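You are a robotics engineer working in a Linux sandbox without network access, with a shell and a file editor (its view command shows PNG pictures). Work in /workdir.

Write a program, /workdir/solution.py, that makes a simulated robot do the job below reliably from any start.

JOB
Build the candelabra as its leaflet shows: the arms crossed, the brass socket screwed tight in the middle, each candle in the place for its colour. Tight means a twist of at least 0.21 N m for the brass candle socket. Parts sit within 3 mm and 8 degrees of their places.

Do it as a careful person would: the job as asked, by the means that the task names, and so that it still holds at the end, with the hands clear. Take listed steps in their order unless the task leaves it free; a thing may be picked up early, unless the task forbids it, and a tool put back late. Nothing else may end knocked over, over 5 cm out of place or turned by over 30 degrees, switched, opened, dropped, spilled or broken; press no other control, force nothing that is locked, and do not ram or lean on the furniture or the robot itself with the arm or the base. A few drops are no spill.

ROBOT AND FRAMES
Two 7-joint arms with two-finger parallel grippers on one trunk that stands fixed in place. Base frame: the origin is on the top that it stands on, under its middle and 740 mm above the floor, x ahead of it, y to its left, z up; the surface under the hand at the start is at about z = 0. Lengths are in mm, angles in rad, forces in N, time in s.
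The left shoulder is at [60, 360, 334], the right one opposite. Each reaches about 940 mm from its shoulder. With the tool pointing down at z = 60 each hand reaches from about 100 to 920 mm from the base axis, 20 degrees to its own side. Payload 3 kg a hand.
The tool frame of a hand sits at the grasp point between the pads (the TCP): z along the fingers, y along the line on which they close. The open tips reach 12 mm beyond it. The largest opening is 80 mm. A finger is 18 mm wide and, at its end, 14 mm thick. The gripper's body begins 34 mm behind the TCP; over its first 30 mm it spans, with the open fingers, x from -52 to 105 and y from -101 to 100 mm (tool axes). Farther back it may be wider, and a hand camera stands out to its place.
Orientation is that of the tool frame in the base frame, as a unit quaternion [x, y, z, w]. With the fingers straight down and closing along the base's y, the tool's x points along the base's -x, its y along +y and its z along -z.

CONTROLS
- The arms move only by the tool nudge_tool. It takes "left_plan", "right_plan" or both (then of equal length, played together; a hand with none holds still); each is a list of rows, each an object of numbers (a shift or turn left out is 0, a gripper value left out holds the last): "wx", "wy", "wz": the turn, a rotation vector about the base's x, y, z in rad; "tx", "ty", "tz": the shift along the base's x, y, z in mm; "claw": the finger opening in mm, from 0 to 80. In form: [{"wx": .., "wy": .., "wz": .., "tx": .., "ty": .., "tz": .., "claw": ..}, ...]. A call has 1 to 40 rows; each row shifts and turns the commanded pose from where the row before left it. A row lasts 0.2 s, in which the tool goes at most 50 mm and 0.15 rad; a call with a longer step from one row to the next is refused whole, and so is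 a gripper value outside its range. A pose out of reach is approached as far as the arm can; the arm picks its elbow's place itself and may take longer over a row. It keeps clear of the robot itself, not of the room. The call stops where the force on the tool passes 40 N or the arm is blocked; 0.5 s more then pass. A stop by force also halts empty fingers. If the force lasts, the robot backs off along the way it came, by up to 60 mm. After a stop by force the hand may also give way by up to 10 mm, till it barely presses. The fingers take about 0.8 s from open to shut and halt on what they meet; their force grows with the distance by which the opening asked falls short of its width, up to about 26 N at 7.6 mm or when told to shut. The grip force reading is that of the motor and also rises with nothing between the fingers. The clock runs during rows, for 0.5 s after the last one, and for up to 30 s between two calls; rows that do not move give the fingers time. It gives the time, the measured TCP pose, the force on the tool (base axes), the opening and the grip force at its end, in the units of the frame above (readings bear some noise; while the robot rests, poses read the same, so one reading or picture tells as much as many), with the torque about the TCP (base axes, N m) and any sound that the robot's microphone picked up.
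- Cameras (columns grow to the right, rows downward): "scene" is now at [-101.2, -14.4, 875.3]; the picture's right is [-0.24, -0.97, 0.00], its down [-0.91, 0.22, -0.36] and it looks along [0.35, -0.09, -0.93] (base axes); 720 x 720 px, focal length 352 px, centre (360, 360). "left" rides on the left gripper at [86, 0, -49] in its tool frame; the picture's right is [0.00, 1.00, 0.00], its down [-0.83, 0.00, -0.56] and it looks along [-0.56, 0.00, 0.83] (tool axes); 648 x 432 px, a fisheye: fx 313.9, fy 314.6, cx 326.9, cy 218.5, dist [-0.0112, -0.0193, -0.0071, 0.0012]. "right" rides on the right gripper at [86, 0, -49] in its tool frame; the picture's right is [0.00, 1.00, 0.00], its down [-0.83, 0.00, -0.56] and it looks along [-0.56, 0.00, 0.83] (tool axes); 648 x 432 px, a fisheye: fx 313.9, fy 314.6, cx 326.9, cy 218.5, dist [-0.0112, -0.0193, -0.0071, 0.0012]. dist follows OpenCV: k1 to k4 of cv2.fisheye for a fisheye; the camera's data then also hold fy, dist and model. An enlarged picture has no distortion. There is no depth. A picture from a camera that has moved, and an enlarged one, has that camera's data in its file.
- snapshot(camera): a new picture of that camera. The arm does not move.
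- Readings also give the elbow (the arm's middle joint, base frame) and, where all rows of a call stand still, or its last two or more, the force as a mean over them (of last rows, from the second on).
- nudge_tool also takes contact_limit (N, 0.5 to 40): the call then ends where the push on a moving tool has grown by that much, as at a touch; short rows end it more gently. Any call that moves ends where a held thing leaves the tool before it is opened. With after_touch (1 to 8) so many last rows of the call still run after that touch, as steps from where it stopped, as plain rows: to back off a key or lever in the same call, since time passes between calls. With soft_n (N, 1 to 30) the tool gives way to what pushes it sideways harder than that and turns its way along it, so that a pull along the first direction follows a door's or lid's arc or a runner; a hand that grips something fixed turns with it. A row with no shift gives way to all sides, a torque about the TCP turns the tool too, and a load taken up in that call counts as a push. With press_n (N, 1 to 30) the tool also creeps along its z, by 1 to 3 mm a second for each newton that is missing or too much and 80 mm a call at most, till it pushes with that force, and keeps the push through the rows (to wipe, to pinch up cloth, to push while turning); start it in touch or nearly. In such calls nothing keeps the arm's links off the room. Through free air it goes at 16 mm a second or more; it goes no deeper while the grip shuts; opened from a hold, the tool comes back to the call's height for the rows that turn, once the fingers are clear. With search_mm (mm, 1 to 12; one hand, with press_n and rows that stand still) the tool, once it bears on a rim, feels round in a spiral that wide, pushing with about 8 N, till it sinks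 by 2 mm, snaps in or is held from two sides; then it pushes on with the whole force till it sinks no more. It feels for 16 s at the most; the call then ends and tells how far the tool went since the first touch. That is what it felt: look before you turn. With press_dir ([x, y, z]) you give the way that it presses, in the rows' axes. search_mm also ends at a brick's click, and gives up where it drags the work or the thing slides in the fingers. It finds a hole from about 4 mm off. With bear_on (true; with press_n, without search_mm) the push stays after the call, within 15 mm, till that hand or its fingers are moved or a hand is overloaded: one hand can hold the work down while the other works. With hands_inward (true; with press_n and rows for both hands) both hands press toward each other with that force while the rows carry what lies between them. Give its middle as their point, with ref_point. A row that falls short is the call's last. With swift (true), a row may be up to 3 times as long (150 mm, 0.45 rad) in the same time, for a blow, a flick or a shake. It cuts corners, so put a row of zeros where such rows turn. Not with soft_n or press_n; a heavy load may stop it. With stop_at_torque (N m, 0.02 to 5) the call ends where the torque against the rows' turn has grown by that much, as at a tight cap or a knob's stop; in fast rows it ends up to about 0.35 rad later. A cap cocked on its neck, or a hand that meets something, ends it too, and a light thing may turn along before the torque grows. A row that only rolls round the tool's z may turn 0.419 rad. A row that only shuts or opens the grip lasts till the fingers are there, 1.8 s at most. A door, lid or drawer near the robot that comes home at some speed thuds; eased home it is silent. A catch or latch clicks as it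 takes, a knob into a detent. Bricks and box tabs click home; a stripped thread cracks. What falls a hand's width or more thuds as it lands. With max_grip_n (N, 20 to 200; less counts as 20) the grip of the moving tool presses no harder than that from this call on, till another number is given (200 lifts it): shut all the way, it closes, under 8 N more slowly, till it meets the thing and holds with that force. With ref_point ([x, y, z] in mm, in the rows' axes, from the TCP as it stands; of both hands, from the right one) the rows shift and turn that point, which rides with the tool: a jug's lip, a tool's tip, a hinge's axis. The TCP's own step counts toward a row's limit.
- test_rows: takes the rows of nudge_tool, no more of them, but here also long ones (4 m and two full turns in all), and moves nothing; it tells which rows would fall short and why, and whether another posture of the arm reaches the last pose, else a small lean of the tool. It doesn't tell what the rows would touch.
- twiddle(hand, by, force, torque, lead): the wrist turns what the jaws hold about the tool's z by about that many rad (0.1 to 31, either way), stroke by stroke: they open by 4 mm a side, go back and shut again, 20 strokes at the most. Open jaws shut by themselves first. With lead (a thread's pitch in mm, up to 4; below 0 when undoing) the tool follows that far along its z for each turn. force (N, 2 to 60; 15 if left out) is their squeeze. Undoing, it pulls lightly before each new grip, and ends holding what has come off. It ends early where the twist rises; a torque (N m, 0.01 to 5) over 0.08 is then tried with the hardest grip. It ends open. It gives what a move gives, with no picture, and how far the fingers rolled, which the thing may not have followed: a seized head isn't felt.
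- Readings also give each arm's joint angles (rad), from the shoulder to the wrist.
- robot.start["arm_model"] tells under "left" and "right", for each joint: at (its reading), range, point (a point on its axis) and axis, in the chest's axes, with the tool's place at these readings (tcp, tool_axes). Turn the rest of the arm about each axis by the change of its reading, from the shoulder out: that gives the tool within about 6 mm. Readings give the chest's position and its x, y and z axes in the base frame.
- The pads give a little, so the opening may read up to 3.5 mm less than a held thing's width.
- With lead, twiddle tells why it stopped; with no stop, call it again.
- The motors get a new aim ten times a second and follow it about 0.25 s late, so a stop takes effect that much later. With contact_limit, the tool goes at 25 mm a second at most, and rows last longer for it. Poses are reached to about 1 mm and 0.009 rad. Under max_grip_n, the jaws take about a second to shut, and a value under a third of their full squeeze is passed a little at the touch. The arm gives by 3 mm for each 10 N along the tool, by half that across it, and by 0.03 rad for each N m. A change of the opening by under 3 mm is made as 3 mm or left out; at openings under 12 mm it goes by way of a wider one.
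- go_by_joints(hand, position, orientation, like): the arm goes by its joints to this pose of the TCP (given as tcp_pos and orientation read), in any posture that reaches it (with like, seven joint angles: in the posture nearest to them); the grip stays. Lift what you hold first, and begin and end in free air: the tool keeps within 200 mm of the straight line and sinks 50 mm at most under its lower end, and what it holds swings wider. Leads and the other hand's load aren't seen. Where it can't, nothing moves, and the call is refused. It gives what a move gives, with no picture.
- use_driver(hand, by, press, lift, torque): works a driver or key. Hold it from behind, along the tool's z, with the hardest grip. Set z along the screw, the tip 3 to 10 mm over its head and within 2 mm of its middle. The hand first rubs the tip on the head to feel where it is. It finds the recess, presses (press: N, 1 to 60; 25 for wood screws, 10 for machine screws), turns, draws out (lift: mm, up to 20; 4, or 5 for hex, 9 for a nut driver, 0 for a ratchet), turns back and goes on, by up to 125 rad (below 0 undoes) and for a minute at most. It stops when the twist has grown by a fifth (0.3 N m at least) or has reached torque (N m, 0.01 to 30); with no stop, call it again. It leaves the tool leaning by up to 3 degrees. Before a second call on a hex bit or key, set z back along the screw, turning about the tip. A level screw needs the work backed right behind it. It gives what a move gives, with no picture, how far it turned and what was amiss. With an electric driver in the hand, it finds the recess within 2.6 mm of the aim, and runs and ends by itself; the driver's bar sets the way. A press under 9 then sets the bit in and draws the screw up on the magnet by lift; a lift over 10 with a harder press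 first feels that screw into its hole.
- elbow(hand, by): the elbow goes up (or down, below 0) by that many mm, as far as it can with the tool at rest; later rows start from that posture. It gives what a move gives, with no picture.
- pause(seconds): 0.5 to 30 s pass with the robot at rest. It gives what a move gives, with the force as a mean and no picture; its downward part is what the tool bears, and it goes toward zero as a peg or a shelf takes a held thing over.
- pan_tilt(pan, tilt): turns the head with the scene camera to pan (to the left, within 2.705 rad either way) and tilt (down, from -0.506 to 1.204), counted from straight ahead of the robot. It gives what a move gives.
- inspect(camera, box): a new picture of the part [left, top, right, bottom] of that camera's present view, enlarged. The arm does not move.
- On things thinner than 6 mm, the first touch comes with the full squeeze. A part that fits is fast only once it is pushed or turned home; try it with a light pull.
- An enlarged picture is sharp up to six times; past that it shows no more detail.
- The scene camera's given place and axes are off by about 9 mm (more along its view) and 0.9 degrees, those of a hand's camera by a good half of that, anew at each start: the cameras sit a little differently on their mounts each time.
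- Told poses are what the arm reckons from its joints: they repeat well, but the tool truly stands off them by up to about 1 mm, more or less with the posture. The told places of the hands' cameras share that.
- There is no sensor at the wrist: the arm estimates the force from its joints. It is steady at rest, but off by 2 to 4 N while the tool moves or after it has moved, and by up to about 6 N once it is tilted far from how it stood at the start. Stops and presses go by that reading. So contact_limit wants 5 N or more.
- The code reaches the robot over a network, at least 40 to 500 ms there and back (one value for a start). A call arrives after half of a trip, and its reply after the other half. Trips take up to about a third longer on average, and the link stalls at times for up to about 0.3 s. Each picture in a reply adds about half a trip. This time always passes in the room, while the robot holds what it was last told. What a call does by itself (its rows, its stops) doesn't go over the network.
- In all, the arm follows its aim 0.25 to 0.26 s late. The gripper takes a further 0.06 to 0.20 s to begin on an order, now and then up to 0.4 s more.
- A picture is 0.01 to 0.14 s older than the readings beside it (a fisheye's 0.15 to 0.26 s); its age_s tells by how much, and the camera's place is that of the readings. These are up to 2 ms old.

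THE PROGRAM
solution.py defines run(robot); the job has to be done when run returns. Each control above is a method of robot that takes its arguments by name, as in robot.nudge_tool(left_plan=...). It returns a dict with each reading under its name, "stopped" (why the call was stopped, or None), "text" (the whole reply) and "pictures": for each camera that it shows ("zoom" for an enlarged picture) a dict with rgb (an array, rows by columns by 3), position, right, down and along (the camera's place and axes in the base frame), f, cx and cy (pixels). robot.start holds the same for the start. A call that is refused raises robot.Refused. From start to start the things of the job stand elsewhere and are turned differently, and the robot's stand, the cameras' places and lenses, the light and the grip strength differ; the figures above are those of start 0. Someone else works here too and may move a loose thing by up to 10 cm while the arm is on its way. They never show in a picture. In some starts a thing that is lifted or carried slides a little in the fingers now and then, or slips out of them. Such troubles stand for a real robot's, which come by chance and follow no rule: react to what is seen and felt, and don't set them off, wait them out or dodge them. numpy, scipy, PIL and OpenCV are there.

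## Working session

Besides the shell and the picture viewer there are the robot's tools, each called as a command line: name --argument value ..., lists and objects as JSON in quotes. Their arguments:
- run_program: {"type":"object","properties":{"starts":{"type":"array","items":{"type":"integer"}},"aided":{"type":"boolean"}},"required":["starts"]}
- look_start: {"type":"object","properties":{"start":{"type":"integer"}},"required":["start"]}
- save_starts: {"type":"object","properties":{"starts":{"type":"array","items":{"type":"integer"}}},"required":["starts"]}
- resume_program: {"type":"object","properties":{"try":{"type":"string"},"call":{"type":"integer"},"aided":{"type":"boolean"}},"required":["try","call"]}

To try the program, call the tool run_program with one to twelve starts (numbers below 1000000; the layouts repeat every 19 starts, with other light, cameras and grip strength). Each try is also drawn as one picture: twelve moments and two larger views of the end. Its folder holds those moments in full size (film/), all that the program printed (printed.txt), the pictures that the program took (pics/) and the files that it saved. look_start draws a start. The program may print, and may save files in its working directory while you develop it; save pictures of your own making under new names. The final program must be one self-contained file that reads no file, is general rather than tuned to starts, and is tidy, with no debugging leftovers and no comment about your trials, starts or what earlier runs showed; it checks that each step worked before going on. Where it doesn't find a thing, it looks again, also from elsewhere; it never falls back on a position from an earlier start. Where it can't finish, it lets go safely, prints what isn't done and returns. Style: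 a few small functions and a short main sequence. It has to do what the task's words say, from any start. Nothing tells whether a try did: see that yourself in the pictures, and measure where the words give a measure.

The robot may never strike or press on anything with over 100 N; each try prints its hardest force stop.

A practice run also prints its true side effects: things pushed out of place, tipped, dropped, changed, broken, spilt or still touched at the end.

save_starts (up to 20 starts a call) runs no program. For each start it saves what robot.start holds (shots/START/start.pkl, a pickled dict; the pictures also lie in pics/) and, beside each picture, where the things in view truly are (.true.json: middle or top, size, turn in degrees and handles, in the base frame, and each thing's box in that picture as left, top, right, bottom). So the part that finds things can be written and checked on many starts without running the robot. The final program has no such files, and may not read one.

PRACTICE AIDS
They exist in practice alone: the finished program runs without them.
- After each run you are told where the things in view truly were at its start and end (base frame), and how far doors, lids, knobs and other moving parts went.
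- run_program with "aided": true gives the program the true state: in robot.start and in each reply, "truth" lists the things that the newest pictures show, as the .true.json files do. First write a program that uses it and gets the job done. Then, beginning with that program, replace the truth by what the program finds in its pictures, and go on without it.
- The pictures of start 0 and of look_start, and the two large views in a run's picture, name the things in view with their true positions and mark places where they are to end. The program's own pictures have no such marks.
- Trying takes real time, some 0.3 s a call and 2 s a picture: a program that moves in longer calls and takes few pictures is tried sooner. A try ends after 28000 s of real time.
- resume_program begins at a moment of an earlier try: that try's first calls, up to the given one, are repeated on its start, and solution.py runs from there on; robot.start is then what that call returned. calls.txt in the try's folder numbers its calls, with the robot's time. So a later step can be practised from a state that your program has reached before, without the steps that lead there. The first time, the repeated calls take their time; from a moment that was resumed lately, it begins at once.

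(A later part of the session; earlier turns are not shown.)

```bash
cd /workdir; cat src/d_arms* src/e_hand* src/f_parts*
```

```text
# ---------------------------------------------------------------- the arms and the room they need

SIDES = {'right': -1, 'left': 1}
LOWEST = np.array([-2.862, -1.728, -2.862, 0.105, -2.862, -0.576, -3.648])
HIGHEST = np.array([2.862, 1.728, 2.862, 3.037, 2.862, 3.124, 2.077])
PARKED = np.array([-0.95, -0.5, 0, 2.35, 0, 0.3, 0])
CROSSROADS = np.array([(swing, 0, 0, 2.0, 0, 1.15, roll) for swing in (-0.9, 0, 0.9) for roll in (-2, 0)])
RETREATS = np.array([[(0, 0, 4), (4, 0, 3)], [(3, 3, 3), (3, -3, 3)], [(0, 4, 3), (0, -4, 3)], [(2, 0, 4), (4, 0, 1)]])
SHOULDER, UPPER_ARM, FOREARM, WRIST = np.array([(60, -360, 334), (82.5, 0, 316), (-82.5, 0, 384), (-88, 0, 207)])


def chain(start, end, radius, count):
    """Balls in a row. Bodies are given as balls: x, y, z and radius."""
    return np.c_[np.linspace(start, end, count), np.full(count, radius)]


def placed(frame, balls):
    centres = balls[:, :3] @ np.swapaxes(frame[..., :3, :3], -1, -2) + frame[..., None, :3, 3]
    return np.concatenate([centres, np.broadcast_to(balls[:, 3:], centres.shape[:-1] + (1,))], -1)


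def clearance(balls, obstacles):
    """The least gap to the obstacles, for one body or for each of many."""
    flat = balls.reshape(-1, 4)
    gaps = (cdist(flat[:, :3], obstacles[:, :3]) - obstacles[:, 3]).min(1) - flat[:, 3]
    return gaps.reshape(balls.shape[:-1]).min(-1)


FAR = 1e7
TABLE = np.array([(300, 0, -FAR, FAR)])
TRUNK = np.vstack([chain((0, 0, 20), (0, 0, 800), 42, 22), [(40, 0, 80, 42)]]
                  + [chain((60, y, 30), (60, y, 250), 76, 6) for y in (-360, 360)]
                  + [chain((-20, y - 30, 40), (-20, y + 30, 40), 85, 2) for y in (-360, 360)]
                  + [chain((85, y - 35, -15), (85, y + 35, -15), 50, 3) for y in (-360, 360)])
COLUMNS = {side: chain((62, 354 * sign, 30), (62, 354 * sign, 334), 76, 11) for side, sign in SIDES.items()}
PALM = np.vstack([chain((0, -87, -51), (0, 87, -51), 17, 13), chain((0, -78, -82), (0, 78, -82), 28, 7),
                  [(94, 0, -65, 21), (60, 0, -84, 14), (0, 60, -140, 32), (0, -60, -140, 32)],
                  chain((-42, -7, -56), (-42, 7, -56), 13, 2), [(-38, 0, -76, 20)],
                  chain((0, 0, -140), (0, 0, -215), 48, 3)])


def fingers(gap):
    return np.array([(0, side * (gap / 2 + out), z, radius) for side in (-1, 1)
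                     for out, z, radius in ((7, 5, 10), (8, -7, 11), (16, -24, 13))])


def pointing(heading, tilt=0.0):
    """Tool axes: the camera looks toward the heading, and the fingers lean that way by the tilt."""
    return about(2, heading) @ about(1, -tilt) @ np.diag([-1, 1, -1])


def forward(side, q):
    """The tool's pose and the arm's balls for one set of joint angles or for many."""
    mirror = np.array([1, -SIDES[side], 1])
    turns = list(accumulate((about(axis, q[..., n]) for n, axis in enumerate((2, 1, 2, 1, 2, 1, 2))), np.matmul))
    elbow = SHOULDER + turns[2] @ UPPER_ARM
    wrist = elbow + turns[3] @ FOREARM
    tool = np.zeros(q.shape[:-1] + (4, 4)) + np.eye(4)
    tool[..., :3, :3], tool[..., :3, 3] = turns[6] * np.outer(mirror, mirror), (wrist + turns[5] @ WRIST) * mirror
    links = [(elbow, 95), (wrist, 60), (wrist + 75 * turns[5][..., 1], 50), (wrist - 75 * turns[5][..., 1], 50)]
    links += [(wrist + turns[3] @ (0, 0, -back), 72) for back in (110, 200, 290)]
    links += [(SHOULDER + turns[2] @ (0, 0, up), 85) for up in (110, 220)]
    return tool, np.stack([np.insert(centre * mirror, 3, radius, -1) for centre, radius in links], -2)


def inverse(side, tool):
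    """All joint angles that reach a tool pose, in fine steps of the last joint."""
    mirror = np.array([1, -SIDES[side], 1])
    q7 = np.arange(LOWEST[6], HIGHEST[6], 0.02)
    hand = tool[:3, :3] * np.outer(mirror, mirror) @ about(2, -q7)
    span = tool[:3, 3] * mirror - hand @ WRIST - SHOULDER
    upper, fore = norm(UPPER_ARM), norm(FOREARM)
    with np.errstate(invalid='ignore'):
        q4 = np.arccos(((span ** 2).sum(1) - upper ** 2 - fore ** 2) / (2 * upper * fore))
        q4 += np.arctan2(UPPER_ARM[0], UPPER_ARM[2]) - np.arctan2(FOREARM[0], FOREARM[2])
        in_forearm, in_hand = about(1, -q4) @ UPPER_ARM + FOREARM, np.einsum('nji,nj->ni', hand, span)
        roll = np.arcsin(-in_hand[:, 1] / in_forearm[:, 0])
    found = []
    for q5, sign in product((roll, np.pi - roll), (1, -1)):
        q6 = np.arctan2(in_forearm[:, 0] * np.cos(q5), in_forearm[:, 2]) - np.arctan2(in_hand[:, 0], in_hand[:, 2])
        arm = hand @ about(1, -q6) @ about(2, -q5) @ about(1, -q4)
        found.append(np.c_[np.arctan2(sign * arm[:, 1, 2], sign * arm[:, 0, 2]), sign * np.arccos(np.clip(arm[:, 2, 2], -1, 1)),
                           np.arctan2(sign * arm[:, 2, 1], -sign * arm[:, 2, 0]), q4, q5, q6, q7])
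    q = (np.vstack(found) - LOWEST) % (2 * np.pi) + LOWEST
    return q[((q > LOWEST + 0.04) & (q < HIGHEST - 0.04)).all(1)]


def own_room(side, tool, arm):
    """How far the wrist and the palm stay outside the margins that the robot keeps around its bases."""
    palm = clearance(placed(tool, PALM), np.vstack(list(COLUMNS.values())))
    return np.minimum(clearance(arm[..., 1:2, :], COLUMNS[side]) - 94, palm - 22)


def posture(side, tool, obstacles, near=None):
    """The easiest clear joint angles for a tool pose, with their strain; infinite strain if there are none."""
    q = inverse(side, tool)[::2]
    if len(q):
        arm = forward(side, q)[1]
        room = own_room(side, tool, arm)
        strain = 5 * np.maximum(0.35 - np.minimum(q - LOWEST, HIGHEST - q), 0).sum(1) + 0.1 * np.maximum(20 - room, 0)
        strain += 0.4 * abs(q[:, [2, 4]]).sum(1) + 0.1 * abs(q[:, 6]) + 3 * np.maximum(1 - q[:, 3], 0)
        order = np.argsort(strain if near is None else strain + 2 * abs(q - near).sum(1))
        few = order[((room > -15) & (arm[:, 0, 2] > 330))[order]][:24:2]
        for n in few[clearance(arm[few], obstacles) > 8] if len(few) else ():
            return q[n], strain[n]
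    return None, np.inf


def retreats(side, q, direction, obstacles):
    """The postures on the way as the tool backs off along a line."""
    tool = forward(side, q)[0]
    for far in (50, 110, 180, 280):
        q = posture(side, shifted(tool, far * unit(direction)), obstacles, q)[0]
        if q is None:
            return
        yield q


def shortest(stops, tolls, room, margin):
    """The quickest way over the stops from the first to the second that keeps the margin where it can, or None."""
    need = np.minimum(room(stops) - 3, margin)
    lengths = cdist(stops, stops, 'chebyshev') + tolls + tolls[:, None]
    while True:
        before, way = dijkstra(lengths, indices=0, return_predecessors=True)[1], [1]
        while way[0] > 0:
            way.insert(0, before[way[0]])
        if way[0] < 0:
            return None
        for a, b in zip(way, way[1:]):
            if (room(np.linspace(stops[a], stops[b], int(lengths[a, b] / 0.07))) < need[[a, b]].min(0)).any():
                lengths[a, b] = lengths[b, a] = 0
                break
        else:
            return stops[way]


def route(side, start, goal, obstacles, load):
    """A clear way between two postures, as postures between which the joints go straight, or None."""
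    def room(q):
        tool, arm = forward(side, q)
        body = np.concatenate([arm, placed(tool, np.vstack([PALM, load]))], -2)
        return np.concatenate([clearance(body[..., None, :], obstacles), own_room(side, tool, arm)[..., None] + 10], -1)

    chance, usual = np.random.default_rng(0), [start, goal, *CROSSROADS[room(CROSSROADS).min(1) > 8]]
    for margin, directions in zip((20, 15, 10, 5), RETREATS):
        usual += [q for end, direction in product((start, goal), directions)
                  for q in retreats(side, end, direction, obstacles) if room(q).min() > 4]
        detours = np.clip(chance.choice(usual, 60) + chance.normal(0, 0.4, (60, 7)), LOWEST + 0.2, HIGHEST - 0.2)
        stops = np.vstack([usual, detours[room(detours).min(1) > 25]])
        way = shortest(stops, np.where(np.arange(len(stops)) < len(usual), 0.3, 1.5), room, margin)
        if way is not None:
            return way
# ---------------------------------------------------------------- a hand

def row(step):
    return dict(zip(('tx', 'ty', 'tz', 'wx', 'wy', 'wz'), map(float, step)))


class Hand:
    """One arm with its gripper and its camera."""

    def __init__(self, robot, side):
        self.robot, self.side = robot, side
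        self.shoulder = SHOULDER * (1, -SIDES[side], 1)
        self.read(robot.start)
        self.aim, self.hover = self.tool, 0
        self.lens = robot.start['pictures'][side]
        self.camera = inv(self.tool) @ View(self.lens, np.eye(4)).told
        self.mount = np.eye(4)
        self.part = self.hold = None
        self.verdicts = {}

    def read(self, reply):
        at, turned, self.joints, self.force, self.torque, self.gap = (
            np.array(reply['%s_%s' % (self.side, name)]) for name in
            ('tcp_pos', 'orientation', 'joint angles', 'ft_force', 'wrist_torque', 'finger_gap'))
        self.tool = pose(at, Rotation.from_quat(turned).as_matrix())

    def call(self, control, **arguments):
        reply = getattr(self.robot, control)(**arguments)
        self.read(reply)
        reply['stopped'] = reply['stopped'] or 'out of reach' in reply['text']
        if reply['stopped']:
            self.aim = self.tool
        if self.part and (self.gap < 0.6 * self.part.kind.width or 'left the tool' in reply['text']):
            kind, self.part = self.part.kind, None
            self.jaws(kind.width + 12)
            raise Setback('the %s slipped out of the fingers' % kind.name)
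        return reply

    def nudge(self, rows, **options):
        return self.call('nudge_tool', **{self.side + '_plan': rows}, **options)['stopped']

    def follow(self, poses, step=25, rest=0, **options):
        """Goes straight from pose to pose, step mm a row. Tells whether it came through without a stop."""
        rows = []
        for goal in poses:
            way, self.aim = difference(self.aim, goal), goal
            count = int(min(max(norm(way[:3]) / step, norm(way[3:]) / min(step / 150, 0.14)) + 1, 36))
            rows += [row(way / count)] * count
        rows += [{'tx': 0}] * rest
        return not any(self.nudge(rows[n:n + 40], **options) for n in range(0, len(rows), 40))

    def glide(self, goal, step=25, rest=0, **options):
        return self.follow([goal], step, rest, **options)

    def probe(self, depth, step, limit):
        """Goes straight down till the push has grown by the limit. Tells whether it went the whole depth."""
        start = self.aim
        through = self.glide(raised(start, -depth), step, contact_limit=limit)
        self.aim = raised(start, -depth if through else (self.tool - start)[2, 3])
        return through

    def feel_in(self, push):
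        """Feels round for the hole while the held part bears on its rim."""
        self.nudge([{'tx': 0}] * 2, press_n=push, search_mm=3)
        self.aim = self.tool

    def lift(self):
        """Goes straight up to the height from which the hand came down."""
        if self.aim[2, 3] < self.hover - 1:
            self.glide(raised(self.aim, self.hover - self.aim[2, 3]), 15)

    def go(self, q, goal):
        """Asks the robot to go to a pose by its joints. Tells whether it agreed."""
        try:
            self.call('go_by_joints', hand=self.side, position=goal[:3, 3].tolist(), like=q.tolist(),
                      orientation=Rotation.from_matrix(goal[:3, :3]).as_quat().tolist())
        except self.robot.Refused:
            return False
        return True

    def swing(self, start, end, goal=None):
        """Goes from posture to posture, in stages so short that the tool keeps near the straight line."""
        poses = forward(self.side, np.linspace(start, end, 15))[0]
        path, goal = poses[:, :3, 3], poses[-1] if goal is None else goal
        bowed = norm(path - np.linspace(path[0], path[-1], 15), axis=1).max() > 150 or path[:, 2].min() < path[[0, -1], 2].min() - 35
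        if bowed or not self.go(end, goal):
            if bowed or abs(end - start).max() > 0.5:
                self.swing(start, (start + end) / 2)
                return self.swing((start + end) / 2, end, goal)
            self.follow([poses[7], goal], 30)
        if norm(self.tool - goal) > 10:
            self.aim = self.tool
            raise Setback('the %s arm did not get through' % self.side)
        self.aim = goal

    def reaches(self, tool):
        """Asks the robot whether any posture of this arm reaches a pose."""
        if label(tool) not in self.verdicts:
            reply = self.robot.test_rows(**{self.side + '_plan': [row(difference(self.aim, tool))]})
            self.verdicts[label(tool)] = 'no clear posture' not in reply['text']
        return self.verdicts[label(tool)]

    def jaws(self, opening, **options):
        self.nudge([{'claw': float(np.clip(opening, 0, 80))}], **options)

    def rest(self, seconds=0.5):
        self.call('pause', seconds=seconds)

    def overview(self):
        return View(self.robot.snapshot(camera=self.side)['pictures'][self.side], self.mount)

    def look(self, point, radius):
        """An enlarged view of the ball around a point."""
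        lens = View(self.lens, self.mount)
        local = carry(lens.frame @ inv(self.tool @ self.camera @ self.mount), point)
        half = np.clip(radius * lens.pixels_per_mm(local), 54, 200)
        x, y = np.clip(lens.project(local), half, np.array(lens.rgb.shape[1::-1]) - half)
        reply = self.robot.inspect(camera=self.side, box=[int(x - half), int(y - half), int(x + half), int(y + half)])
        return View(reply['pictures']['zoom'], self.mount)

    def load(self):
        """The fingers and what they hold, as balls in the tool frame."""
        return np.vstack([fingers(self.gap)] + ([placed(self.hold, self.part.kind.balls)] if self.part else []))

    def body(self, joints=None):
        tool, arm = forward(self.side, self.joints if joints is None else joints)
        return np.vstack([arm, np.r_[self.shoulder, 125], placed(tool, np.vstack([PALM, self.load()]))])

    def heading_to(self, point):
        return bearing(point - self.shoulder)

    def parked(self):
        return norm(self.tool - forward(self.side, PARKED)[0]) < 15
# ---------------------------------------------------------------- the parts and the leaflet's steps

@dataclass(eq=False)
class Kind:
    name: str
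    shape: object
    balls: np.ndarray
    height: float
    width: float        # between the fingers
    grip: float         # height on the part of the pads' middle
    tint: tuple         # shares of red, green and blue
    keyed: bool = False


@dataclass(eq=False)
class Part:
    kind: Kind
    frame: np.ndarray
    seat: object = None
    vetted: bool = False    # known to stay in easy reach

    def balls(self):
        return placed(self.frame, self.kind.balls)

    def lies(self):
        return bool(lean_of(self.frame) > 0.6)

    def on_side(self):
        return bool(0.6 < lean_of(self.frame) < 2.6)

    def middle(self):
        return carry(self.frame, (0, 0, self.kind.height / 2))


@dataclass(eq=False)
class Seat:
    """A part's place in the frame of the foot, and the peg or cup that takes it."""
    kind: Kind
    place: np.ndarray
    peg: object
    level: float        # height of the place over the peg's origin
    entry: float        # height of the peg's top over the place
    drop: float = 0.0   # how far the part has to slide by itself, since the peg would meet the palm
    thread: float = 0.0  # how far it has to be screwed down
    arm: object = None  # the seat of the arm that carries this one


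SILVER, BRASS, WOOD = (0.34, 0.33, 0.33), (0.44, 0.36, 0.2), (0.47, 0.29, 0.24)


def post(low, high, radius, count):
    return chain((0, 0, low), (0, 0, high), radius, count)


def arm_kind(name, reach):
    ends = [(x, 0, z, radius) for x in (-reach, reach) for z, radius in ((4, 13), (19, 6))]
    balls = np.vstack([chain((-reach, 0, 4), (reach, 0, 4), 7, reach // 6), ends, [(0, 0, 2, 14)]])
    return Kind(name, arm_shape(reach), balls, 9, 28, 11, SILVER, True)


def candle_kind(colour, tint):
    return Kind(colour + ' candle', TAPER, post(8, 86, 11, 8), 90, 21, 67, tint)


FOOT = Kind('foot', Compound((BASE, 0), (STEM, 0)),
            np.vstack([post(35, 128, 6.5, 13), [(0, 0, 5, 26)], np.insert(ring(38, 0)[0][::6], 3, 19, 1)]), 134, 9, 106, SILVER, True)
LONG_BEAD = Kind('long bead', bead_shape(10.55, 12.95, 34), post(10, 24, 14, 3), 34, 26, 21, WOOD)
ROUND_BEAD = Kind('round bead', bead_shape(10.12, 16.41, 26), post(13, 13, 17, 1), 26, 33, 15, WOOD)
ARMS = LONG_ARM, SHORT_ARM = arm_kind('long arm', 100), arm_kind('short arm', 68)
COLLAR = Kind('brass collar', RING, post(6, 6, 13.5, 1), 12, 24, 11, BRASS)
PAN = Kind('drip pan', DISH, np.insert(ring(15, 3)[0][::8], 3, 10, 1), 9, 46, 11, SILVER)
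BRASS_SOCKET = Kind('brass socket', socket_shape(15, 11.85), post(10, 29, 17, 3), 40, 30, 26, BRASS)
SILVER_SOCKET = Kind('silver socket', socket_shape(13.75, 11.85), post(10, 29, 16, 3), 40, 27.5, 26, SILVER)
CANDLES = RED, CREAM, ORANGE = (candle_kind('red', (0.6, 0.2, 0.2)), candle_kind('cream', (0.36, 0.34, 0.3)),
                                candle_kind('orange', (0.58, 0.29, 0.13)))
RACK = Kind('rack', Block(230, 48, 0, 26), np.vstack([chain((-104, y, 13), (104, y, 13), 16, 13) for y in (-12, 12)]), 26, 48, 13, (0.42, 0.32, 0.26), True)


def rests(kind):
    """The poses about the origin in which a kind of part can rest on the table."""
    rolls = [(0, 0)] + [(np.pi / 2, kind.width / 2)] * (kind not in (FOOT, RACK, PAN))
    rolls += [(np.pi, kind.height)] * (kind in (PAN, BRASS_SOCKET, SILVER_SOCKET)) + [(2.18, 16.6)] * (kind in ARMS)
    return [pose((0, np.sin(roll) * kind.height / 2, level), about(0, roll)) for roll, level in rolls]


def leaflet_steps():
    """The seats in the leaflet's order. The long arm lies along x and the short one along y."""
    steps, z, palm = [], 29.9, 33
    for kind in (LONG_BEAD, LONG_ARM, ROUND_BEAD, SHORT_ARM, COLLAR, PAN, BRASS_SOCKET):
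        place = upright((0, 0, z), np.pi / 2 * (kind is SHORT_ARM))
        drop = max(FOOT.height - z - kind.grip - palm, 0)
        steps.append(Seat(kind, place, FOOT.shape, z, FOOT.height - z, drop, 5 * (kind is BRASS_SOCKET)))
        z += 3 if kind is PAN else kind.height
    ends = [(arm, arm.place @ pose((x, 0, 0))) for arm, reach in ((steps[1], 100), (steps[3], 68)) for x in (reach, -reach)]
    steps += [Seat(PAN, raised(end, 9), ARM_END, 9, 16, arm=arm) for arm, end in ends]
    steps += [Seat(SILVER_SOCKET, raised(end, 12), Compound((DISH, 0), (PIN, 0)), 3, 13, arm=arm) for arm, end in ends]
    cups = [(RED, steps[6]), (CREAM, steps[-2]), (CREAM, steps[-1]), (ORANGE, steps[-4]), (ORANGE, steps[-3])]
    return steps + [Seat(kind, raised(cup.place, 18), cup.kind.shape, 18, 22, arm=cup.arm) for kind, cup in cups]


STEPS = leaflet_steps()
KINDS = list(dict.fromkeys([FOOT, RACK] + [seat.kind for seat in STEPS]))
```

```bash
cd /workdir; cat src/g_cell*
```

```text
# ---------------------------------------------------------------- planning moves

HEADINGS = np.arange(24) * np.pi / 12
TILTS = (0, 0.25, 0.5, 0.6, -0.25, -0.5, -0.7, -0.9, -1.05)
HOVER = 50
NOTHING = np.zeros((0, 4))


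class Cell:
    """The two hands and what is known to stand on the table."""

    def __init__(self, robot):
        self.hands = [Hand(robot, side) for side in SIDES]
        self.troubles = (Setback, robot.Refused)
        self.room = np.vstack([TRUNK, chain((560, -760, 150), (560, 760, 150), 150, 28), (600 + FAR, 0, 0, FAR)])
        self.parts, self.handled = [], None
        self.setbacks, self.site_ready = 0, False
        self.failed = []    # tool poses at which this step has gone wrong

    @property
    def foot(self):
        return next((part for part in self.parts if part.kind is FOOT), None)

    def put_foot(self, frame):
        """Notes where the foot stands, with all that is seated on it."""
        change = upright(frame[:3, 3] * (1, 1, 0), yaw_of(frame)) @ inv(self.foot.frame)
        for part in self.built():
            part.frame = change @ part.frame

    def put_seat(self, seat, at):
        """Notes where a seat is found: its arm turns on the stem, and the foot moves by the rest."""
        if seat.arm:
            stem = pose(self.foot.frame[:3, 3])
            angle = bearing(at - stem[:3, 3]) - bearing(self.place(seat)[:3, 3] - stem[:3, 3])
            for part in self.parts:
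                if part.seat and seat.arm in (part.seat, part.seat.arm):
                    part.frame = rolled(stem, angle) @ inv(stem) @ part.frame
        self.put_foot(shifted(self.foot.frame, at - self.place(seat)[:3, 3]))

    def built(self):
        return [part for part in self.parts if part.seat or part.kind is FOOT]

    def seated(self, seat):
        return next((part for part in self.parts if part.seat is seat), None)

    def place(self, seat):
        """Where a seat is now. The arms have some play on the stem."""
        arm = seat.arm and self.seated(seat.arm)
        return (arm.frame @ inv(seat.arm.place) if arm else self.foot.frame) @ seat.place

    def loose(self, kind):
        return [part for part in self.parts if part.kind is kind and not part.seat]

    def missing(self):
        needed = Counter([FOOT, RACK] + [seat.kind for seat in STEPS])
        return list((needed - Counter(part.kind for part in self.parts)).elements())

    def held(self):
        return next((hand.part for hand in self.hands if hand.part), None)

    def ready_first(self):
        return sorted(self.hands, key=Hand.parked)

    def other(self, hand):
        return self.hands[hand is self.hands[0]]

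    def things(self, *without):
        """The balls of the room and of the parts on the table."""
        return np.vstack([self.room] + [part.balls() for part in self.parts if part not in without])

    def obstacles(self, hand, *without):
        """What stands in a hand's way while the other arm is parked."""
        return np.vstack([self.things(hand.part, *without), self.other(hand).body(PARKED)])


def find_way(cell, hand, q, after=None):
    """A clear way to a posture: from where the arm is, or from the pick of a move with its part in the fingers."""
    part = after.part if after else hand.part
    load = np.vstack([fingers(part.kind.width), placed(inv(after.grasp), part.kind.balls)]) if after else hand.load()
    obstacles = np.vstack([TABLE, cell.things(part, cell.other(hand).part), cell.other(hand).body()])
    return route(hand.side, after.pick if after else hand.joints, q, obstacles, load)


def travel(cell, hand, q, goal=None):
    """Takes an arm to a posture by a clear way."""
    way, hand.hover = find_way(cell, hand, q), 0
    if way is None:
        raise Setback('no clear way for the %s arm' % hand.side)
    for n in range(1, len(way)):
        hand.swing(way[n - 1], way[n], goal if n == len(way) - 1 else None)
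    hand.hover = hand.aim[2, 3]


def park(cell, hand):
    if not hand.parked():
        travel(cell, hand, PARKED)


def visit(cell, hand, tool):
    """Takes a hand to a pose in free air, if it can get there."""
    obstacles = np.vstack([TABLE, cell.obstacles(hand)])
    q, strain = posture(hand.side, tool, obstacles, hand.joints)
    if strain > 3 or clearance(placed(tool, np.vstack([PALM, hand.load()])), obstacles) < 15:
        return False
    park(cell, cell.other(hand))
    if not hand.reaches(tool) or find_way(cell, hand, q) is None:
        return False
    travel(cell, hand, q, tool)
    hand.rest()
    return True


def lookouts(cell, point):
    """Takes the hands in turn to poses over a point of the candelabra."""
    height = max(part.balls()[:, 2].max() for part in cell.built()) + 55
    for hand, off in product(cell.ready_first(), (0.8, -0.8, 0, 1.6, -1.6)):
        if visit(cell, hand, pose((*point[:2], height), pointing(hand.heading_to(point) + off))):
            yield hand


class Reach:
    """Rates tool poses that a hand comes down to from a hover, among given obstacles."""

    def __init__(self, cell, hand, obstacles, gap, hover, touched=TABLE):
        self.cell, self.hand, self.obstacles, self.hover = cell, hand, obstacles, hover
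        self.body, self.touched, self.known = np.vstack([PALM, fingers(gap)]), touched, {}

    def __call__(self, tool):
        if label(tool) not in self.known:
            self.known[label(tool)] = self.rate(tool)
        return self.known[label(tool)]

    def rate(self, tool):
        """The cost of a tool pose, and the posture for the hover."""
        side, way = self.hand.side, np.array([raised(tool, z) for z in np.linspace(0, self.hover, 4)])
        room = clearance(placed(way, self.body), self.obstacles).min()
        if min(room, clearance(placed(tool, PALM), self.touched)) < 3:
            return np.inf, None
        obstacles = np.vstack([TABLE, self.obstacles])
        low, low_strain = posture(side, tool, obstacles)
        high, high_strain = (None, np.inf) if low is None else posture(side, way[-1], obstacles, low)
        if high is None or abs(high - low).max() > 0.9:
            return np.inf, None
        cost = max(low_strain, high_strain) + 0.12 * max(25 - room, 0) + 1.2 * (np.pi - lean_of(tool))
        cost += 3 * sum(norm((tool - past)[:2, 3]) < 25 and norm((tool - past)[:3, :3]) < 0.6 for past in self.cell.failed)
        return cost + 0.05 * abs(high - self.hand.joints).max(), high


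def grasps(part, tilts, handle=None):
    """Tool poses that hold a part by its sides, or at a given point, with the finger tips off the table."""
    kind = part.kind
    if kind is FOOT:
        headings = yaw_of(part.frame) + HEADINGS[::6]
    elif kind.keyed:
        headings = yaw_of(part.frame) + np.add.outer((0, np.pi), (-0.5, -0.25, 0, 0.25, 0.5)).ravel()
    elif part.on_side():
        headings = bearing(part.frame[:, 2]) + HEADINGS[::12]
    else:
        headings = HEADINGS
    x, y, z = carry(part.frame, (0, 0, kind.grip)) if handle is None else handle
    for heading, tilt in product(headings, tilts):
        yield pose((x, y, max(z, 9 * (np.cos(tilt) + abs(np.sin(tilt))) + 1.8)), pointing(heading, tilt)) @ pose((0, 0, -3))


def poses_of(kind, frame):
    """The poses in which a part fills the same place."""
    return [rolled(frame, yaw) for yaw in ((0, np.pi) if kind.keyed else HEADINGS)]


def seat_reach(cell, hand, seat):
    obstacles = cell.obstacles(hand)
    beside = obstacles[norm(obstacles[:, :2] - cell.place(seat)[:2, 3], axis=1) > 17]
    return Reach(cell, hand, beside, seat.kind.width + 12, seat.entry - seat.drop + 75)


def seat_cost(cell, hand, seat):
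    reach = seat_reach(cell, hand, seat)
    return min(reach(tool)[0] for tool in grasps(Part(seat.kind, raised(cell.place(seat), seat.drop)), [0]))


@dataclass(eq=False)
class Move:
    cost: float
    hand: Hand
    part: Part
    grasp: np.ndarray       # the tool in the frame of the part
    pick: np.ndarray        # posture over the part
    goal: np.ndarray        # the part's pose when it is let go
    put: np.ndarray         # posture over the goal

    def stops(self):
        ends = ([] if self.hand.part else [(self.part.frame, self.pick)]) + [(self.goal, self.put)]
        return [tool for frame, q in ends for tool in (frame @ self.grasp, forward(self.hand.side, q)[0])]


def picks(cell, hand, part, tilts, extra=NOTHING, handle=None):
    """The ways in which an empty hand can get hold of a part: cost, grasp and the posture over it."""
    obstacles, found = np.vstack([cell.obstacles(hand, part), extra]), []
    reach = Reach(cell, hand, obstacles, part.kind.width + 16, HOVER, np.vstack([TABLE, part.balls()]))
    for tool in grasps(part, tilts, handle):
        cost, over = reach(tool)
        if over is not None:
            sight = chain((raised(tool, HOVER) @ hand.camera)[:3, 3], tool[:3, 3], 7, 12)[:9]
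            found.append((cost + 3 * (clearance(sight, obstacles) < 0) + 0.4 * hand.parked(), inv(part.frame) @ tool, over))
    return found


def holds(cell, hand, part, tilts):
    """The picks of a part; while a part is held, only that hold."""
    if hand.part is part:
        return [(0, inv(hand.hold), hand.joints)]
    return [] if cell.held() else picks(cell, hand, part, tilts)


def moves(part, ways, goals, put):
    """The moves that join one of the ways to hold a part with one of its goals."""
    for (pick_cost, grasp, over_part), goal in product(ways, goals):
        tool = goal @ grasp
        put_cost, over_goal = put(tool) if abs(tool[2, 1]) < 0.2 and tool[2, 2] < 0 else (np.inf, None)
        if over_goal is not None:
            yield Move(pick_cost + put_cost + 0.15 * abs(over_goal - over_part).max(), put.hand, part, grasp, over_part, goal, over_goal)


def cheapest(cell, found):
    """The cheapest move that the robot can make, or None. The hand that it does not need is parked."""
    barred = set()
    for move in sorted(found, key=lambda move: move.cost):
        if label(move.pick) not in barred:
            park(cell, cell.other(move.hand))
            if all(map(move.hand.reaches, move.stops())):
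                if find_way(cell, move.hand, move.pick) is not None and find_way(cell, move.hand, move.put, move) is not None:
                    return move
                barred.add(label(move.pick))


def plan_seating(cell, seat):
    """The best way to take a part straight from above and seat it, or None."""
    goals = poses_of(seat.kind, raised(cell.place(seat), seat.drop))
    found = []
    for hand in cell.hands:
        put = seat_reach(cell, hand, seat)
        for part in cell.loose(seat.kind):
            if not part.lies():
                found += moves(part, holds(cell, hand, part, [0]), goals, put)
    return cheapest(cell, found)


def plan_stroke(cell, socket):
    """The best long clockwise turn that a hand can give the socket, or None."""
    found = []
    for hand in cell.hands:
        reach = table_reach(cell, hand, socket)
        for cost, grasp, over in picks(cell, hand, socket, [0]):
            q = over
            for angle in HEADINGS[1:12]:
                before, (more, q) = q, reach(rolled(socket.frame, -angle) @ grasp)
                if q is None or abs(q - before).max() > 0.6:
                    break
                cost = max(cost, more)
                found.append(Move(cost + 8 / angle, hand, socket, grasp, over, rolled(socket.frame, -angle), q))
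    return cheapest(cell, found)


def finished(foot, seats=STEPS):
    """The balls of the candelabra on a foot."""
    return np.vstack([placed(foot, FOOT.balls)] + [placed(foot @ seat.place, seat.kind.balls) for seat in seats])


def hemmed_in(cell, part, hands):
    """Tells whether none of the hands could take a part straight from above once the candelabra has grown."""
    seats = STEPS[:max(n for n, seat in enumerate(STEPS) if seat.kind is part.kind)]
    ways = [way for hand in hands for way in picks(cell, hand, part, [0], finished(cell.foot.frame, seats))]
    return part.lies() or all(cost > 4 for cost, _, _ in ways)


def rehearse(cell, foot):
    """How hard it is to reach all seats, and the candles in the rack, with the foot in this pose."""
    trial, cost = copy(cell), 0
    trial.parts = [part for part in cell.parts if part.kind in (RACK, *CANDLES)]
    if clearance(finished(foot), trial.things()) < 12:
        return np.inf
    trial.parts.append(Part(FOOT, foot))
    if any(hemmed_in(trial, part, cell.hands) for kind in CANDLES for part in trial.loose(kind)):
        return np.inf
    for seat in STEPS:
        cost = max(cost, min(seat_cost(trial, hand, seat) for hand in cell.hands))
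        trial.parts.append(Part(seat.kind, trial.place(seat), seat))
    return cost


def free_spots(cell, part, obstacles):
    """A few places on the table with much room around them, the nearer the better."""
    spots = grid((200, 400), 20) + (370, 0)
    obstacles = obstacles[obstacles[:, 2] - obstacles[:, 3] < 250]
    gaps, way = cdist(spots, obstacles[:, :2]) - obstacles[:, 3], norm(spots - part.frame[:2, 3], axis=1)
    size = (norm(part.kind.balls[:, :2], axis=1) + part.kind.balls[:, 3]).max()
    tall = obstacles[:, 2] + obstacles[:, 3] > 55
    merit = np.minimum(gaps.min(1) - size, 40) + np.minimum(gaps[:, tall].min(1), 220 if part is cell.foot else 130) / 2
    merit -= 0.03 * way + 0.5 * np.maximum(300 - cdist(spots, [(60, 360), (60, -360)]).min(1), 0)
    for _ in range(12):
        best = merit.argmax()
        yield np.r_[spots[best], 0]
        merit[norm(spots - spots[best], axis=1) < 70] = -np.inf


def table_reach(cell, hand, part):
    return Reach(cell, hand, cell.obstacles(hand, part), part.kind.width + 16, HOVER)


def landings(part):
    """Poses about the origin in which a part may be let go on its way to standing, the best first.

    The hand that has turned a part over cannot come as low as the table, so the part may have to fall a little."""
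    if part.on_side():
        return [pose((0, 0, max(25 - part.kind.grip, 0))), shifted(part.frame, -part.middle() * (1, 1, 0))]
    return [pose((0, 0, z), about(0, 1.35)) for z in (36, 44)] if part.lies() else [pose()]


def stands_up(cell, part):
    """Tells whether a hand can easily stand a lying part up on the spot."""
    goals = poses_of(part.kind, shifted(landings(part)[0], part.middle() * (1, 1, 0)))
    return any(move.cost < 7 + cell.setbacks for hand in cell.hands
               for move in moves(part, picks(cell, hand, part, TILTS), goals, table_reach(cell, hand, part)))


def plan_setting_aside(cell, part, suits):
    """The best way to stand a part on a free spot, one that suits if there is any, or None.

    A lying part that cannot be stood up as it lies is laid down where it can be."""
    kind = part.kind
    ways = {hand: holds(cell, hand, part, TILTS) for hand in cell.hands}
    obstacles = np.vstack([cell.things(*cell.built()) if part is cell.foot else cell.things(part)]
                          + [finished(cell.foot.frame, STEPS[:4])] * (part is not cell.foot))
    spots = list(free_spots(cell, part, obstacles)) * any(ways.values())
    for choosy, landing, spot in product((True, False), landings(part), spots):
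        goals = [rolled(shifted(landing, spot), yaw) for yaw in HEADINGS]
        goals = [goal for goal in goals if clearance(placed(goal, kind.balls), obstacles) > 8]
        if goals and (not choosy or suits(upright(spot))):
            if part.on_side() and lean_of(landing) > 1:
                goals = [goal for goal in goals[::2] if stands_up(cell, Part(kind, goal))]
            move = cheapest(cell, [move for hand in cell.hands for move in moves(part, ways[hand], goals, table_reach(cell, hand, part))])
            if move:
                return move


def plan_sliding(cell, part, handles, goals):
    """The best way to move the fingers level from one of the handles, as far as to one of the goals, or None."""
    found = [move for hand, handle in product(cell.hands, handles)
             for move in moves(part, picks(cell, hand, part, TILTS, handle=handle), goals, table_reach(cell, hand, part))]
    return cheapest(cell, [move for move in found if abs(move.put - move.pick).max() < 0.7])


def plan_dragging(cell, part):
    """The best way to slide a part to where it can be taken, or None. An arm is held by one end, the rest by their near side."""
    slides = [by for by in grid((100, 100, 0), 50) if by.any() and all(
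        clearance(placed(shifted(part.frame, share * by), part.kind.balls), cell.things(part)) > 2 for share in np.linspace(0.2, 1, 9))]
    goals = [shifted(part.frame, by) for by in slides]
    goals = [goal for goal in goals if any(
        cost < 3 + cell.setbacks for hand in cell.hands for cost, _, _ in picks(cell, hand, Part(part.kind, goal), TILTS[::2]))]
    if part.kind in ARMS:
        return plan_sliding(cell, part, carry(part.frame, part.kind.balls[[0, -2], :3] * (1, 0, 0)), goals)
    outward = unit(min(((part.middle() - hand.shoulder) * (1, 1, 0) for hand in cell.hands), key=norm))
    return plan_sliding(cell, part, [part.middle() + 0.2 * part.kind.width * outward], goals)
```

```bash
cd /workdir; cat src/h_work* src/k_main*
```

```text
# ---------------------------------------------------------------- handling the parts

LEAD = 1.25     # of the thread
TWIST = 0.26    # N m


def measure(shape, frame, view, reach, slack, yaws=(0,), step=0.7):
    """Fits a shape near the frame where it is expected. Reach is how far to search along each axis."""
    frames = [pose(frame[:3, 3], about(2, yaw) @ frame[:3, :3]) for yaw in yaws]
    return fit(shape, frames, view, grid(reach, step), slack, blur_mm=0.6 * step)


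def close_up(hand, kind, frame, radius=42):
    return hand.look(carry(frame, (0, 0, max(kind.height - 30, kind.height / 2))), radius)


def locate(cell, hand, part):
    """Looks closely at a part and corrects its pose."""
    kind, turns = part.kind, part.kind.keyed or part.on_side()
    view = close_up(hand, kind, part.frame)
    view.cover = np.vstack([NOTHING] + [other.balls() for other in cell.parts if other is not part])
    frame, seen = measure(kind.shape, part.frame, view, (5, 5, 6) if part.seat else (13, 13, 0),
                          (3, 3, 3 if part.seat else 0.5, 0, 0, 0.1 * turns), (-0.08, 0, 0.08) if turns else (0,))
    if seen < 0.42:
        raise Setback('the %s is not where it was' % kind.name)
    part.frame = frame


def approach(cell, move):
    """Brings the open fingers around a part."""
    hand, part = move.hand, move.part
    cell.handled = part
    if abs(hand.gap - part.kind.width - 16) > 3:
        hand.jaws(part.kind.width + 16)
    travel(cell, hand, move.pick, raised(part.frame @ move.grasp, HOVER))
    hand.rest()
    locate(cell, hand, part)
    tool = part.frame @ move.grasp
    if hand.glide(raised(tool, 22)):
        hand.probe(22, 5, 10)
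    if norm((hand.tool - tool)[:3, 3]) > 3.5:
        raise Setback('the fingers did not get around the ' + part.kind.name)


def grip(hand, kind):
    hand.jaws(0)
    if not -5.5 < hand.gap + 1 - kind.width < 3.5:
        hand.jaws(kind.width + 16)
        raise Setback('the fingers missed the ' + kind.name)


def seize(cell, move):
    hand, part = move.hand, move.part
    approach(cell, move)
    grip(hand, part.kind)
    hand.part, hand.hold = part, inv(hand.tool) @ part.frame


def take(cell, move):
    if not move.hand.part:
        seize(cell, move)
        move.hand.glide(raised(move.hand.aim, 45), 12)


def measure_hold(hand, view):
    """Finds how the held part sits in the fingers."""
    kind, tool = hand.part.kind, view.told @ inv(hand.camera)
    axes, pivot = tool[:3, :3], pose((0, 0, 3))
    frames = [tool @ pivot @ pose(axes=about(1, lean)) @ inv(pivot) @ hand.hold for lean in (0, -0.12, 0.12)]
    offsets = (grid((3, 1, 5), 0.7) + (0, 0, 2)) @ axes.T
    frame, seen = fit(kind.shape, frames, view, offsets, (2, 2, 2, 0.01, 0.05, 0.05 * kind.keyed), axes)
    if seen < 0.22:
        raise Setback('the %s does not sit well in the fingers' % kind.name)
    hand.hold = inv(tool) @ frame


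def measure_peg(cell, hand, seat, yaw):
    """Looks at the peg from two heights and at the held part. Gives the part's place."""
    peg, top = raised(cell.place(seat), -seat.level), carry(cell.place(seat), (0, 0, seat.entry))
    on_stem = seat.peg is FOOT.shape
    stack = np.vstack([NOTHING] + [part.balls() for part in cell.parts if part.seat and on_stem])
    hand.rest(0.8)
    far = hand.look(top - (0, 0, 75), 80) if on_stem else hand.look(top - (0, 0, 10), 40)
    far.cover = np.vstack([stack, placed(hand.tool, hand.load())])
    slack = (2, 2, 0.6, 0.002, 0.002, 0.05 * on_stem)
    found, seen = measure(seat.peg, peg, far, (11, 11, 0), slack)
    if seen < 0.25:
        raise Setback('the place for the %s is not where it was' % seat.kind.name)
    shift = (found - peg)[:3, 3] * (1, 1, 0)
    hand.glide(upright(top + shift + (0, 0, 28), yaw) @ inv(hand.hold), rest=3)
    measure_hold(hand, hand.look(carry(hand.tool @ hand.hold, (0, 0, hand.part.kind.height / 2)), 34))
    near = hand.look(top + shift - (0, 0, 8), 18 if on_stem else 28)
    near.cover = stack[stack[:, 2] < 105]
    found, seen = refine(seat.peg, found, [far, near], slack)
    tip = carry(found, (0, 0, seat.level + seat.entry))
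    return upright(tip - (0, 0, seat.entry), yaw + difference(peg, found)[5])


def let_go(hand):
    part, hand.part = hand.part, None
    part.frame = hand.tool @ hand.hold
    hand.jaws(part.kind.width + 12)


def lower(cell, hand, seat, yaw):
    """Brings the held part down on its peg. Tells whether it went on."""
    place = measure_peg(cell, hand, seat, yaw)
    if not seat.kind.keyed:
        place = upright(place[:3, 3], yaw_of(hand.tool @ hand.hold))
    hand.glide(raised(place, seat.entry + 7) @ inv(hand.hold), 12)
    hand.probe(seat.entry - seat.drop - seat.thread + 6.5, 2.5, 9 if seat.arm else 14)
    home = place[2, 3] + seat.drop + seat.thread + 3
    if (hand.tool @ hand.hold)[2, 3] > home:
        hand.feel_in(8)
        place = hand.tool @ hand.hold
    cell.put_seat(seat, place[:3, 3])
    return (hand.tool @ hand.hold)[2, 3] < home


def sighted(hand, kind, place):
    """The pose of a part that is seen to sit in a place, or None."""
    reach, yaws = ((2, 2, 5), np.linspace(-0.1, 0.1, 7)) if kind.keyed else ((4, 4, 5), [0])
    frame, seen = measure(kind.shape, place, close_up(hand, kind, place, 75 if kind.keyed else 42), reach,
                          (1, 1, 3, 0.03, 0.03, 0.1 * kind.keyed), yaws)
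    miss = difference(place, frame)
    if seen > 0.25 and norm(miss[:2]) < 5 and abs(miss[2]) < 3.5 and abs(miss[3:]).max() < 0.14:
        return upright(place[:3, 3], yaw_of(frame))


def check_seat(cell, part, seat, above, *hands):
    """Makes sure by a picture that a part sits so far above its seat; in doubt, looks from elsewhere too."""
    place = raised(cell.place(seat), above)
    for hand in concatenated(hands, islice(lookouts(cell, place[:3, 3]), 2)):
        frame = sighted(hand, part.kind, place)
        if frame is not None:
            part.frame, part.seat = frame, seat
            return
    raise Setback('the %s is not in its place' % part.kind.name)


def put_on(cell, move, seat):
    hand, part = move.hand, move.part
    travel(cell, hand, move.put, raised(move.goal @ move.grasp, seat.entry - seat.drop + 75))
    for _ in range(4):
        if lower(cell, hand, seat, yaw_of(move.goal)):
            break
        hand.lift()
    else:
        raise Setback('the %s would not go on' % part.kind.name)
    let_go(hand)
    hand.glide(raised(hand.aim, seat.entry - seat.drop + 30), 15, rest=2)
    check_seat(cell, part, seat, seat.thread, hand)


def bear_on(hand):
    """Grips the socket and bears down on it, so that the foot stays put."""
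    grip(hand, BRASS_SOCKET)
    hand.glide(raised(hand.aim, -4))


def stroke(hand, angle):
    """Turns the socket by an angle. Tells whether it went the whole way."""
    bear_on(hand)
    through = hand.glide(raised(rolled(hand.aim, angle), angle * LEAD / (2 * np.pi)), 12, stop_at_torque=TWIST)
    hand.jaws(BRASS_SOCKET.width + 12)
    return through


def tighten(hand):
    """Turns the socket in small steps till it resists. Gives its twist: the drop in torque as the fingers open."""
    bear_on(hand)
    slack = hand.torque[2]
    for _ in range(14):
        hand.glide(rolled(hand.aim, -0.05))
        if hand.torque[2] - slack > TWIST + 0.04:
            break
    strained = hand.torque[2]
    hand.jaws(BRASS_SOCKET.width + 12)
    return strained - hand.torque[2]


def screw(cell, seat):
    """Screws the socket down till it is measured to be tight."""
    socket = cell.seated(seat)
    move = plan_stroke(cell, socket)
    if not move:
        raise Setback('no way to turn the brass socket')
    hand, angle = move.hand, difference(socket.frame, move.goal)[5]
    approach(cell, move)
    start, turned = raised(hand.aim, (cell.place(seat) - socket.frame)[2, 3] + 3), 0
    while turned < 45:
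        hand.glide(start)
        turned -= angle
        if not stroke(hand, angle) or turned > 30:
            hand.glide(start)
            if tighten(hand) > TWIST:
                hand.glide(raised(hand.aim, 40), 15, rest=2)
                return check_seat(cell, socket, seat, 0, hand)
    raise Setback('the brass socket does not get tight')


def topple(cell, arm):
    """Pushes over an arm that lies on its side, with a finger against the top of its hub."""
    goal = shifted(arm.frame, -42 * unit(arm.frame[:3, 2] * (1, 1, 0)))
    move = plan_sliding(cell, arm, [np.r_[arm.middle()[:2], 29]], [goal])
    if not move:
        raise Setback('no way to turn the %s over' % arm.kind.name)
    approach(cell, move)
    move.hand.glide(goal @ move.grasp, 5, contact_limit=10)
    move.hand.lift()
    cell.parts.remove(arm)


def drag(cell, part):
    """Slides a part out of a corner."""
    move = plan_dragging(cell, part)
    if not move:
        raise Setback('no way to move the ' + part.kind.name)
    hand = move.hand
    seize(cell, move)
    hand.glide(raised(move.goal @ inv(hand.hold), 1), 5, contact_limit=15)
    let_go(hand)
    part.frame, part.vetted = pose(np.r_[part.frame[:2, 3], move.goal[2, 3]], move.goal[:3, :3]), False
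    hand.lift()


def set_aside(cell, part, suits=lambda frame: True):
    """Brings a part nearer to standing on a free spot of the table. One that is left to fall over is forgotten."""
    if part.kind in ARMS and part.lies():
        return topple(cell, part)
    move = plan_setting_aside(cell, part, suits)
    if not move and not cell.held() and part is not cell.foot:
        return drag(cell, part)
    if not move:
        raise Setback('no way to move the ' + part.kind.name)
    hand, tool, inverted = move.hand, move.goal @ move.grasp, part.lies() and not part.on_side()
    take(cell, move)
    travel(cell, hand, move.put, raised(tool, HOVER))
    hand.glide(raised(tool, 12))
    hand.probe(13, 2.5, 8)
    if part is cell.foot:
        cell.put_foot(move.goal)
    let_go(hand)
    part.frame = move.goal if lean_of(move.goal) > 1 else upright(move.goal[:3, 3] * (1, 1, 0), yaw_of(move.goal))
    part.vetted = not part.lies()
    if inverted:
        cell.parts.remove(part)
    hand.lift()
# ---------------------------------------------------------------- the job

def rise(cell):
    """Takes both hands up and back from where they start."""
    for hand in cell.hands:
        x, y, z = hand.aim[:3, 3]
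        hand.glide(pose((min(x, 440), y, max(z, 400)), hand.aim[:3, :3]), 40)


def recover(cell):
    """Lifts the hands clear, looks where the foot is and forgets what may have moved."""
    cell.setbacks += 1
    for hand in cell.hands:
        cell.failed.append(hand.tool)
        hand.lift()
    if cell.foot and cell.held() is cell.foot:
        set_aside(cell, cell.foot)
    if cell.foot:
        track_foot(cell)
    if cell.site_ready:
        orient(cell)
    if cell.held() and (cell.setbacks > 1 or not cell.site_ready):
        set_aside(cell, cell.held())
    doubtful = cell.parts if cell.setbacks % 4 == 0 or cell.handled and cell.handled.kind in CANDLES else [cell.handled]
    if not cell.held():
        cell.parts = [part for part in cell.parts if part in cell.built() or part not in doubtful]


def persist(cell, step, *arguments):
    """Does a step, and after a setback takes stock and tries again."""
    cell.setbacks, cell.failed = 0, []
    for attempt in range(12):
        try:
            if attempt:
                recover(cell)
            return step(cell, *arguments)
        except cell.troubles as setback:
            print('Setback:', setback)
    raise Setback('gave up after twelve tries')


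def prepare(cell):
    rise(cell)
    persist(cell, find_leaflet)
    persist(cell, survey, [FOOT])
    for hand in reversed(cell.hands):
        persist(cell, calibrate, hand)
    persist(cell, find_leaflet)


def choose_site(cell):
    """Chooses the way of the long arm; a foot that stands too cramped is first moved."""
    for limit in (4, 6, np.inf):
        choices = [rolled(cell.foot.frame, yaw) for yaw in (0, np.pi / 2)]
        costs = [rehearse(cell, foot) for foot in choices]
        if min(costs) < limit:
            return cell.put_foot(choices[np.argmin(costs)])
        set_aside(cell, cell.foot, lambda foot: rehearse(cell, foot) < 3)
        orient(cell)
    raise Setback('no room for the candelabra')


def clear_for(cell, part, hands):
    """Moves a part toward where one of the hands can take it straight from above."""
    set_aside(cell, part, lambda frame: not hemmed_in(cell, Part(part.kind, frame), hands))
    survey(cell, KINDS)


def make_room(cell):
    """Settles where the candelabra is to grow, and moves the parts that it would hem in."""
    if not cell.site_ready:
        if not cell.seated(STEPS[1]):
            choose_site(cell)
        for part in cell.parts:
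            part.vetted = False
        cell.site_ready = True
    for _ in range(60):
        doubtful = [part for kind in KINDS[2:] for part in cell.loose(kind) if not part.vetted]
        if not doubtful or cell.held():
            return
        doubtful[0].vetted = True
        if hemmed_in(cell, doubtful[0], cell.hands):
            clear_for(cell, doubtful[0], cell.hands)


def take_stock(cell, seat):
    """Finds all the parts. One that is nowhere on the table may have dropped into its seat."""
    if not cell.site_ready:
        orient(cell)
    try:
        survey(cell, KINDS)
    except Setback:
        if cell.missing() != [seat.kind]:
            raise
        part = Part(seat.kind, cell.place(seat))
        check_seat(cell, part, seat, seat.thread)
        cell.parts.append(part)


def fill(cell, seat):
    """Puts a part in its seat; one that lies or stands awkwardly is first stood on a free spot."""
    take_stock(cell, seat)
    if cell.seated(seat):
        return
    make_room(cell)
    for _ in range(4):
        move = plan_seating(cell, seat)
        if move:
            take(cell, move)
            return put_on(cell, move, seat)
        hands = [hand for hand in cell.hands if seat_cost(cell, hand, seat) < np.inf]
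        if not hands:
            break
        spares = cell.loose(seat.kind)
        clear_for(cell, cell.held() or spares[cell.setbacks % len(spares)], hands)
    raise Setback('no way to bring the %s to its place' % seat.kind.name)


def withdraw(cell):
    """Puts down what is still held and takes the hands away."""
    for hand in cell.ready_first():
        hand.lift()
        if hand.part:
            set_aside(cell, hand.part)
        park(cell, hand)


def run(robot):
    cell = Cell(robot)
    try:
        prepare(cell)
        for seat in STEPS:
            persist(cell, fill, seat)
            if seat.thread:
                persist(cell, screw, seat)
                persist(cell, orient)
    except cell.troubles as setback:
        print('Not done (%s):' % setback, ', '.join(seat.kind.name for seat in STEPS if not cell.seated(seat)))
    try:
        withdraw(cell)
    except cell.troubles as setback:
        print('The hands are not parked:', setback)
```

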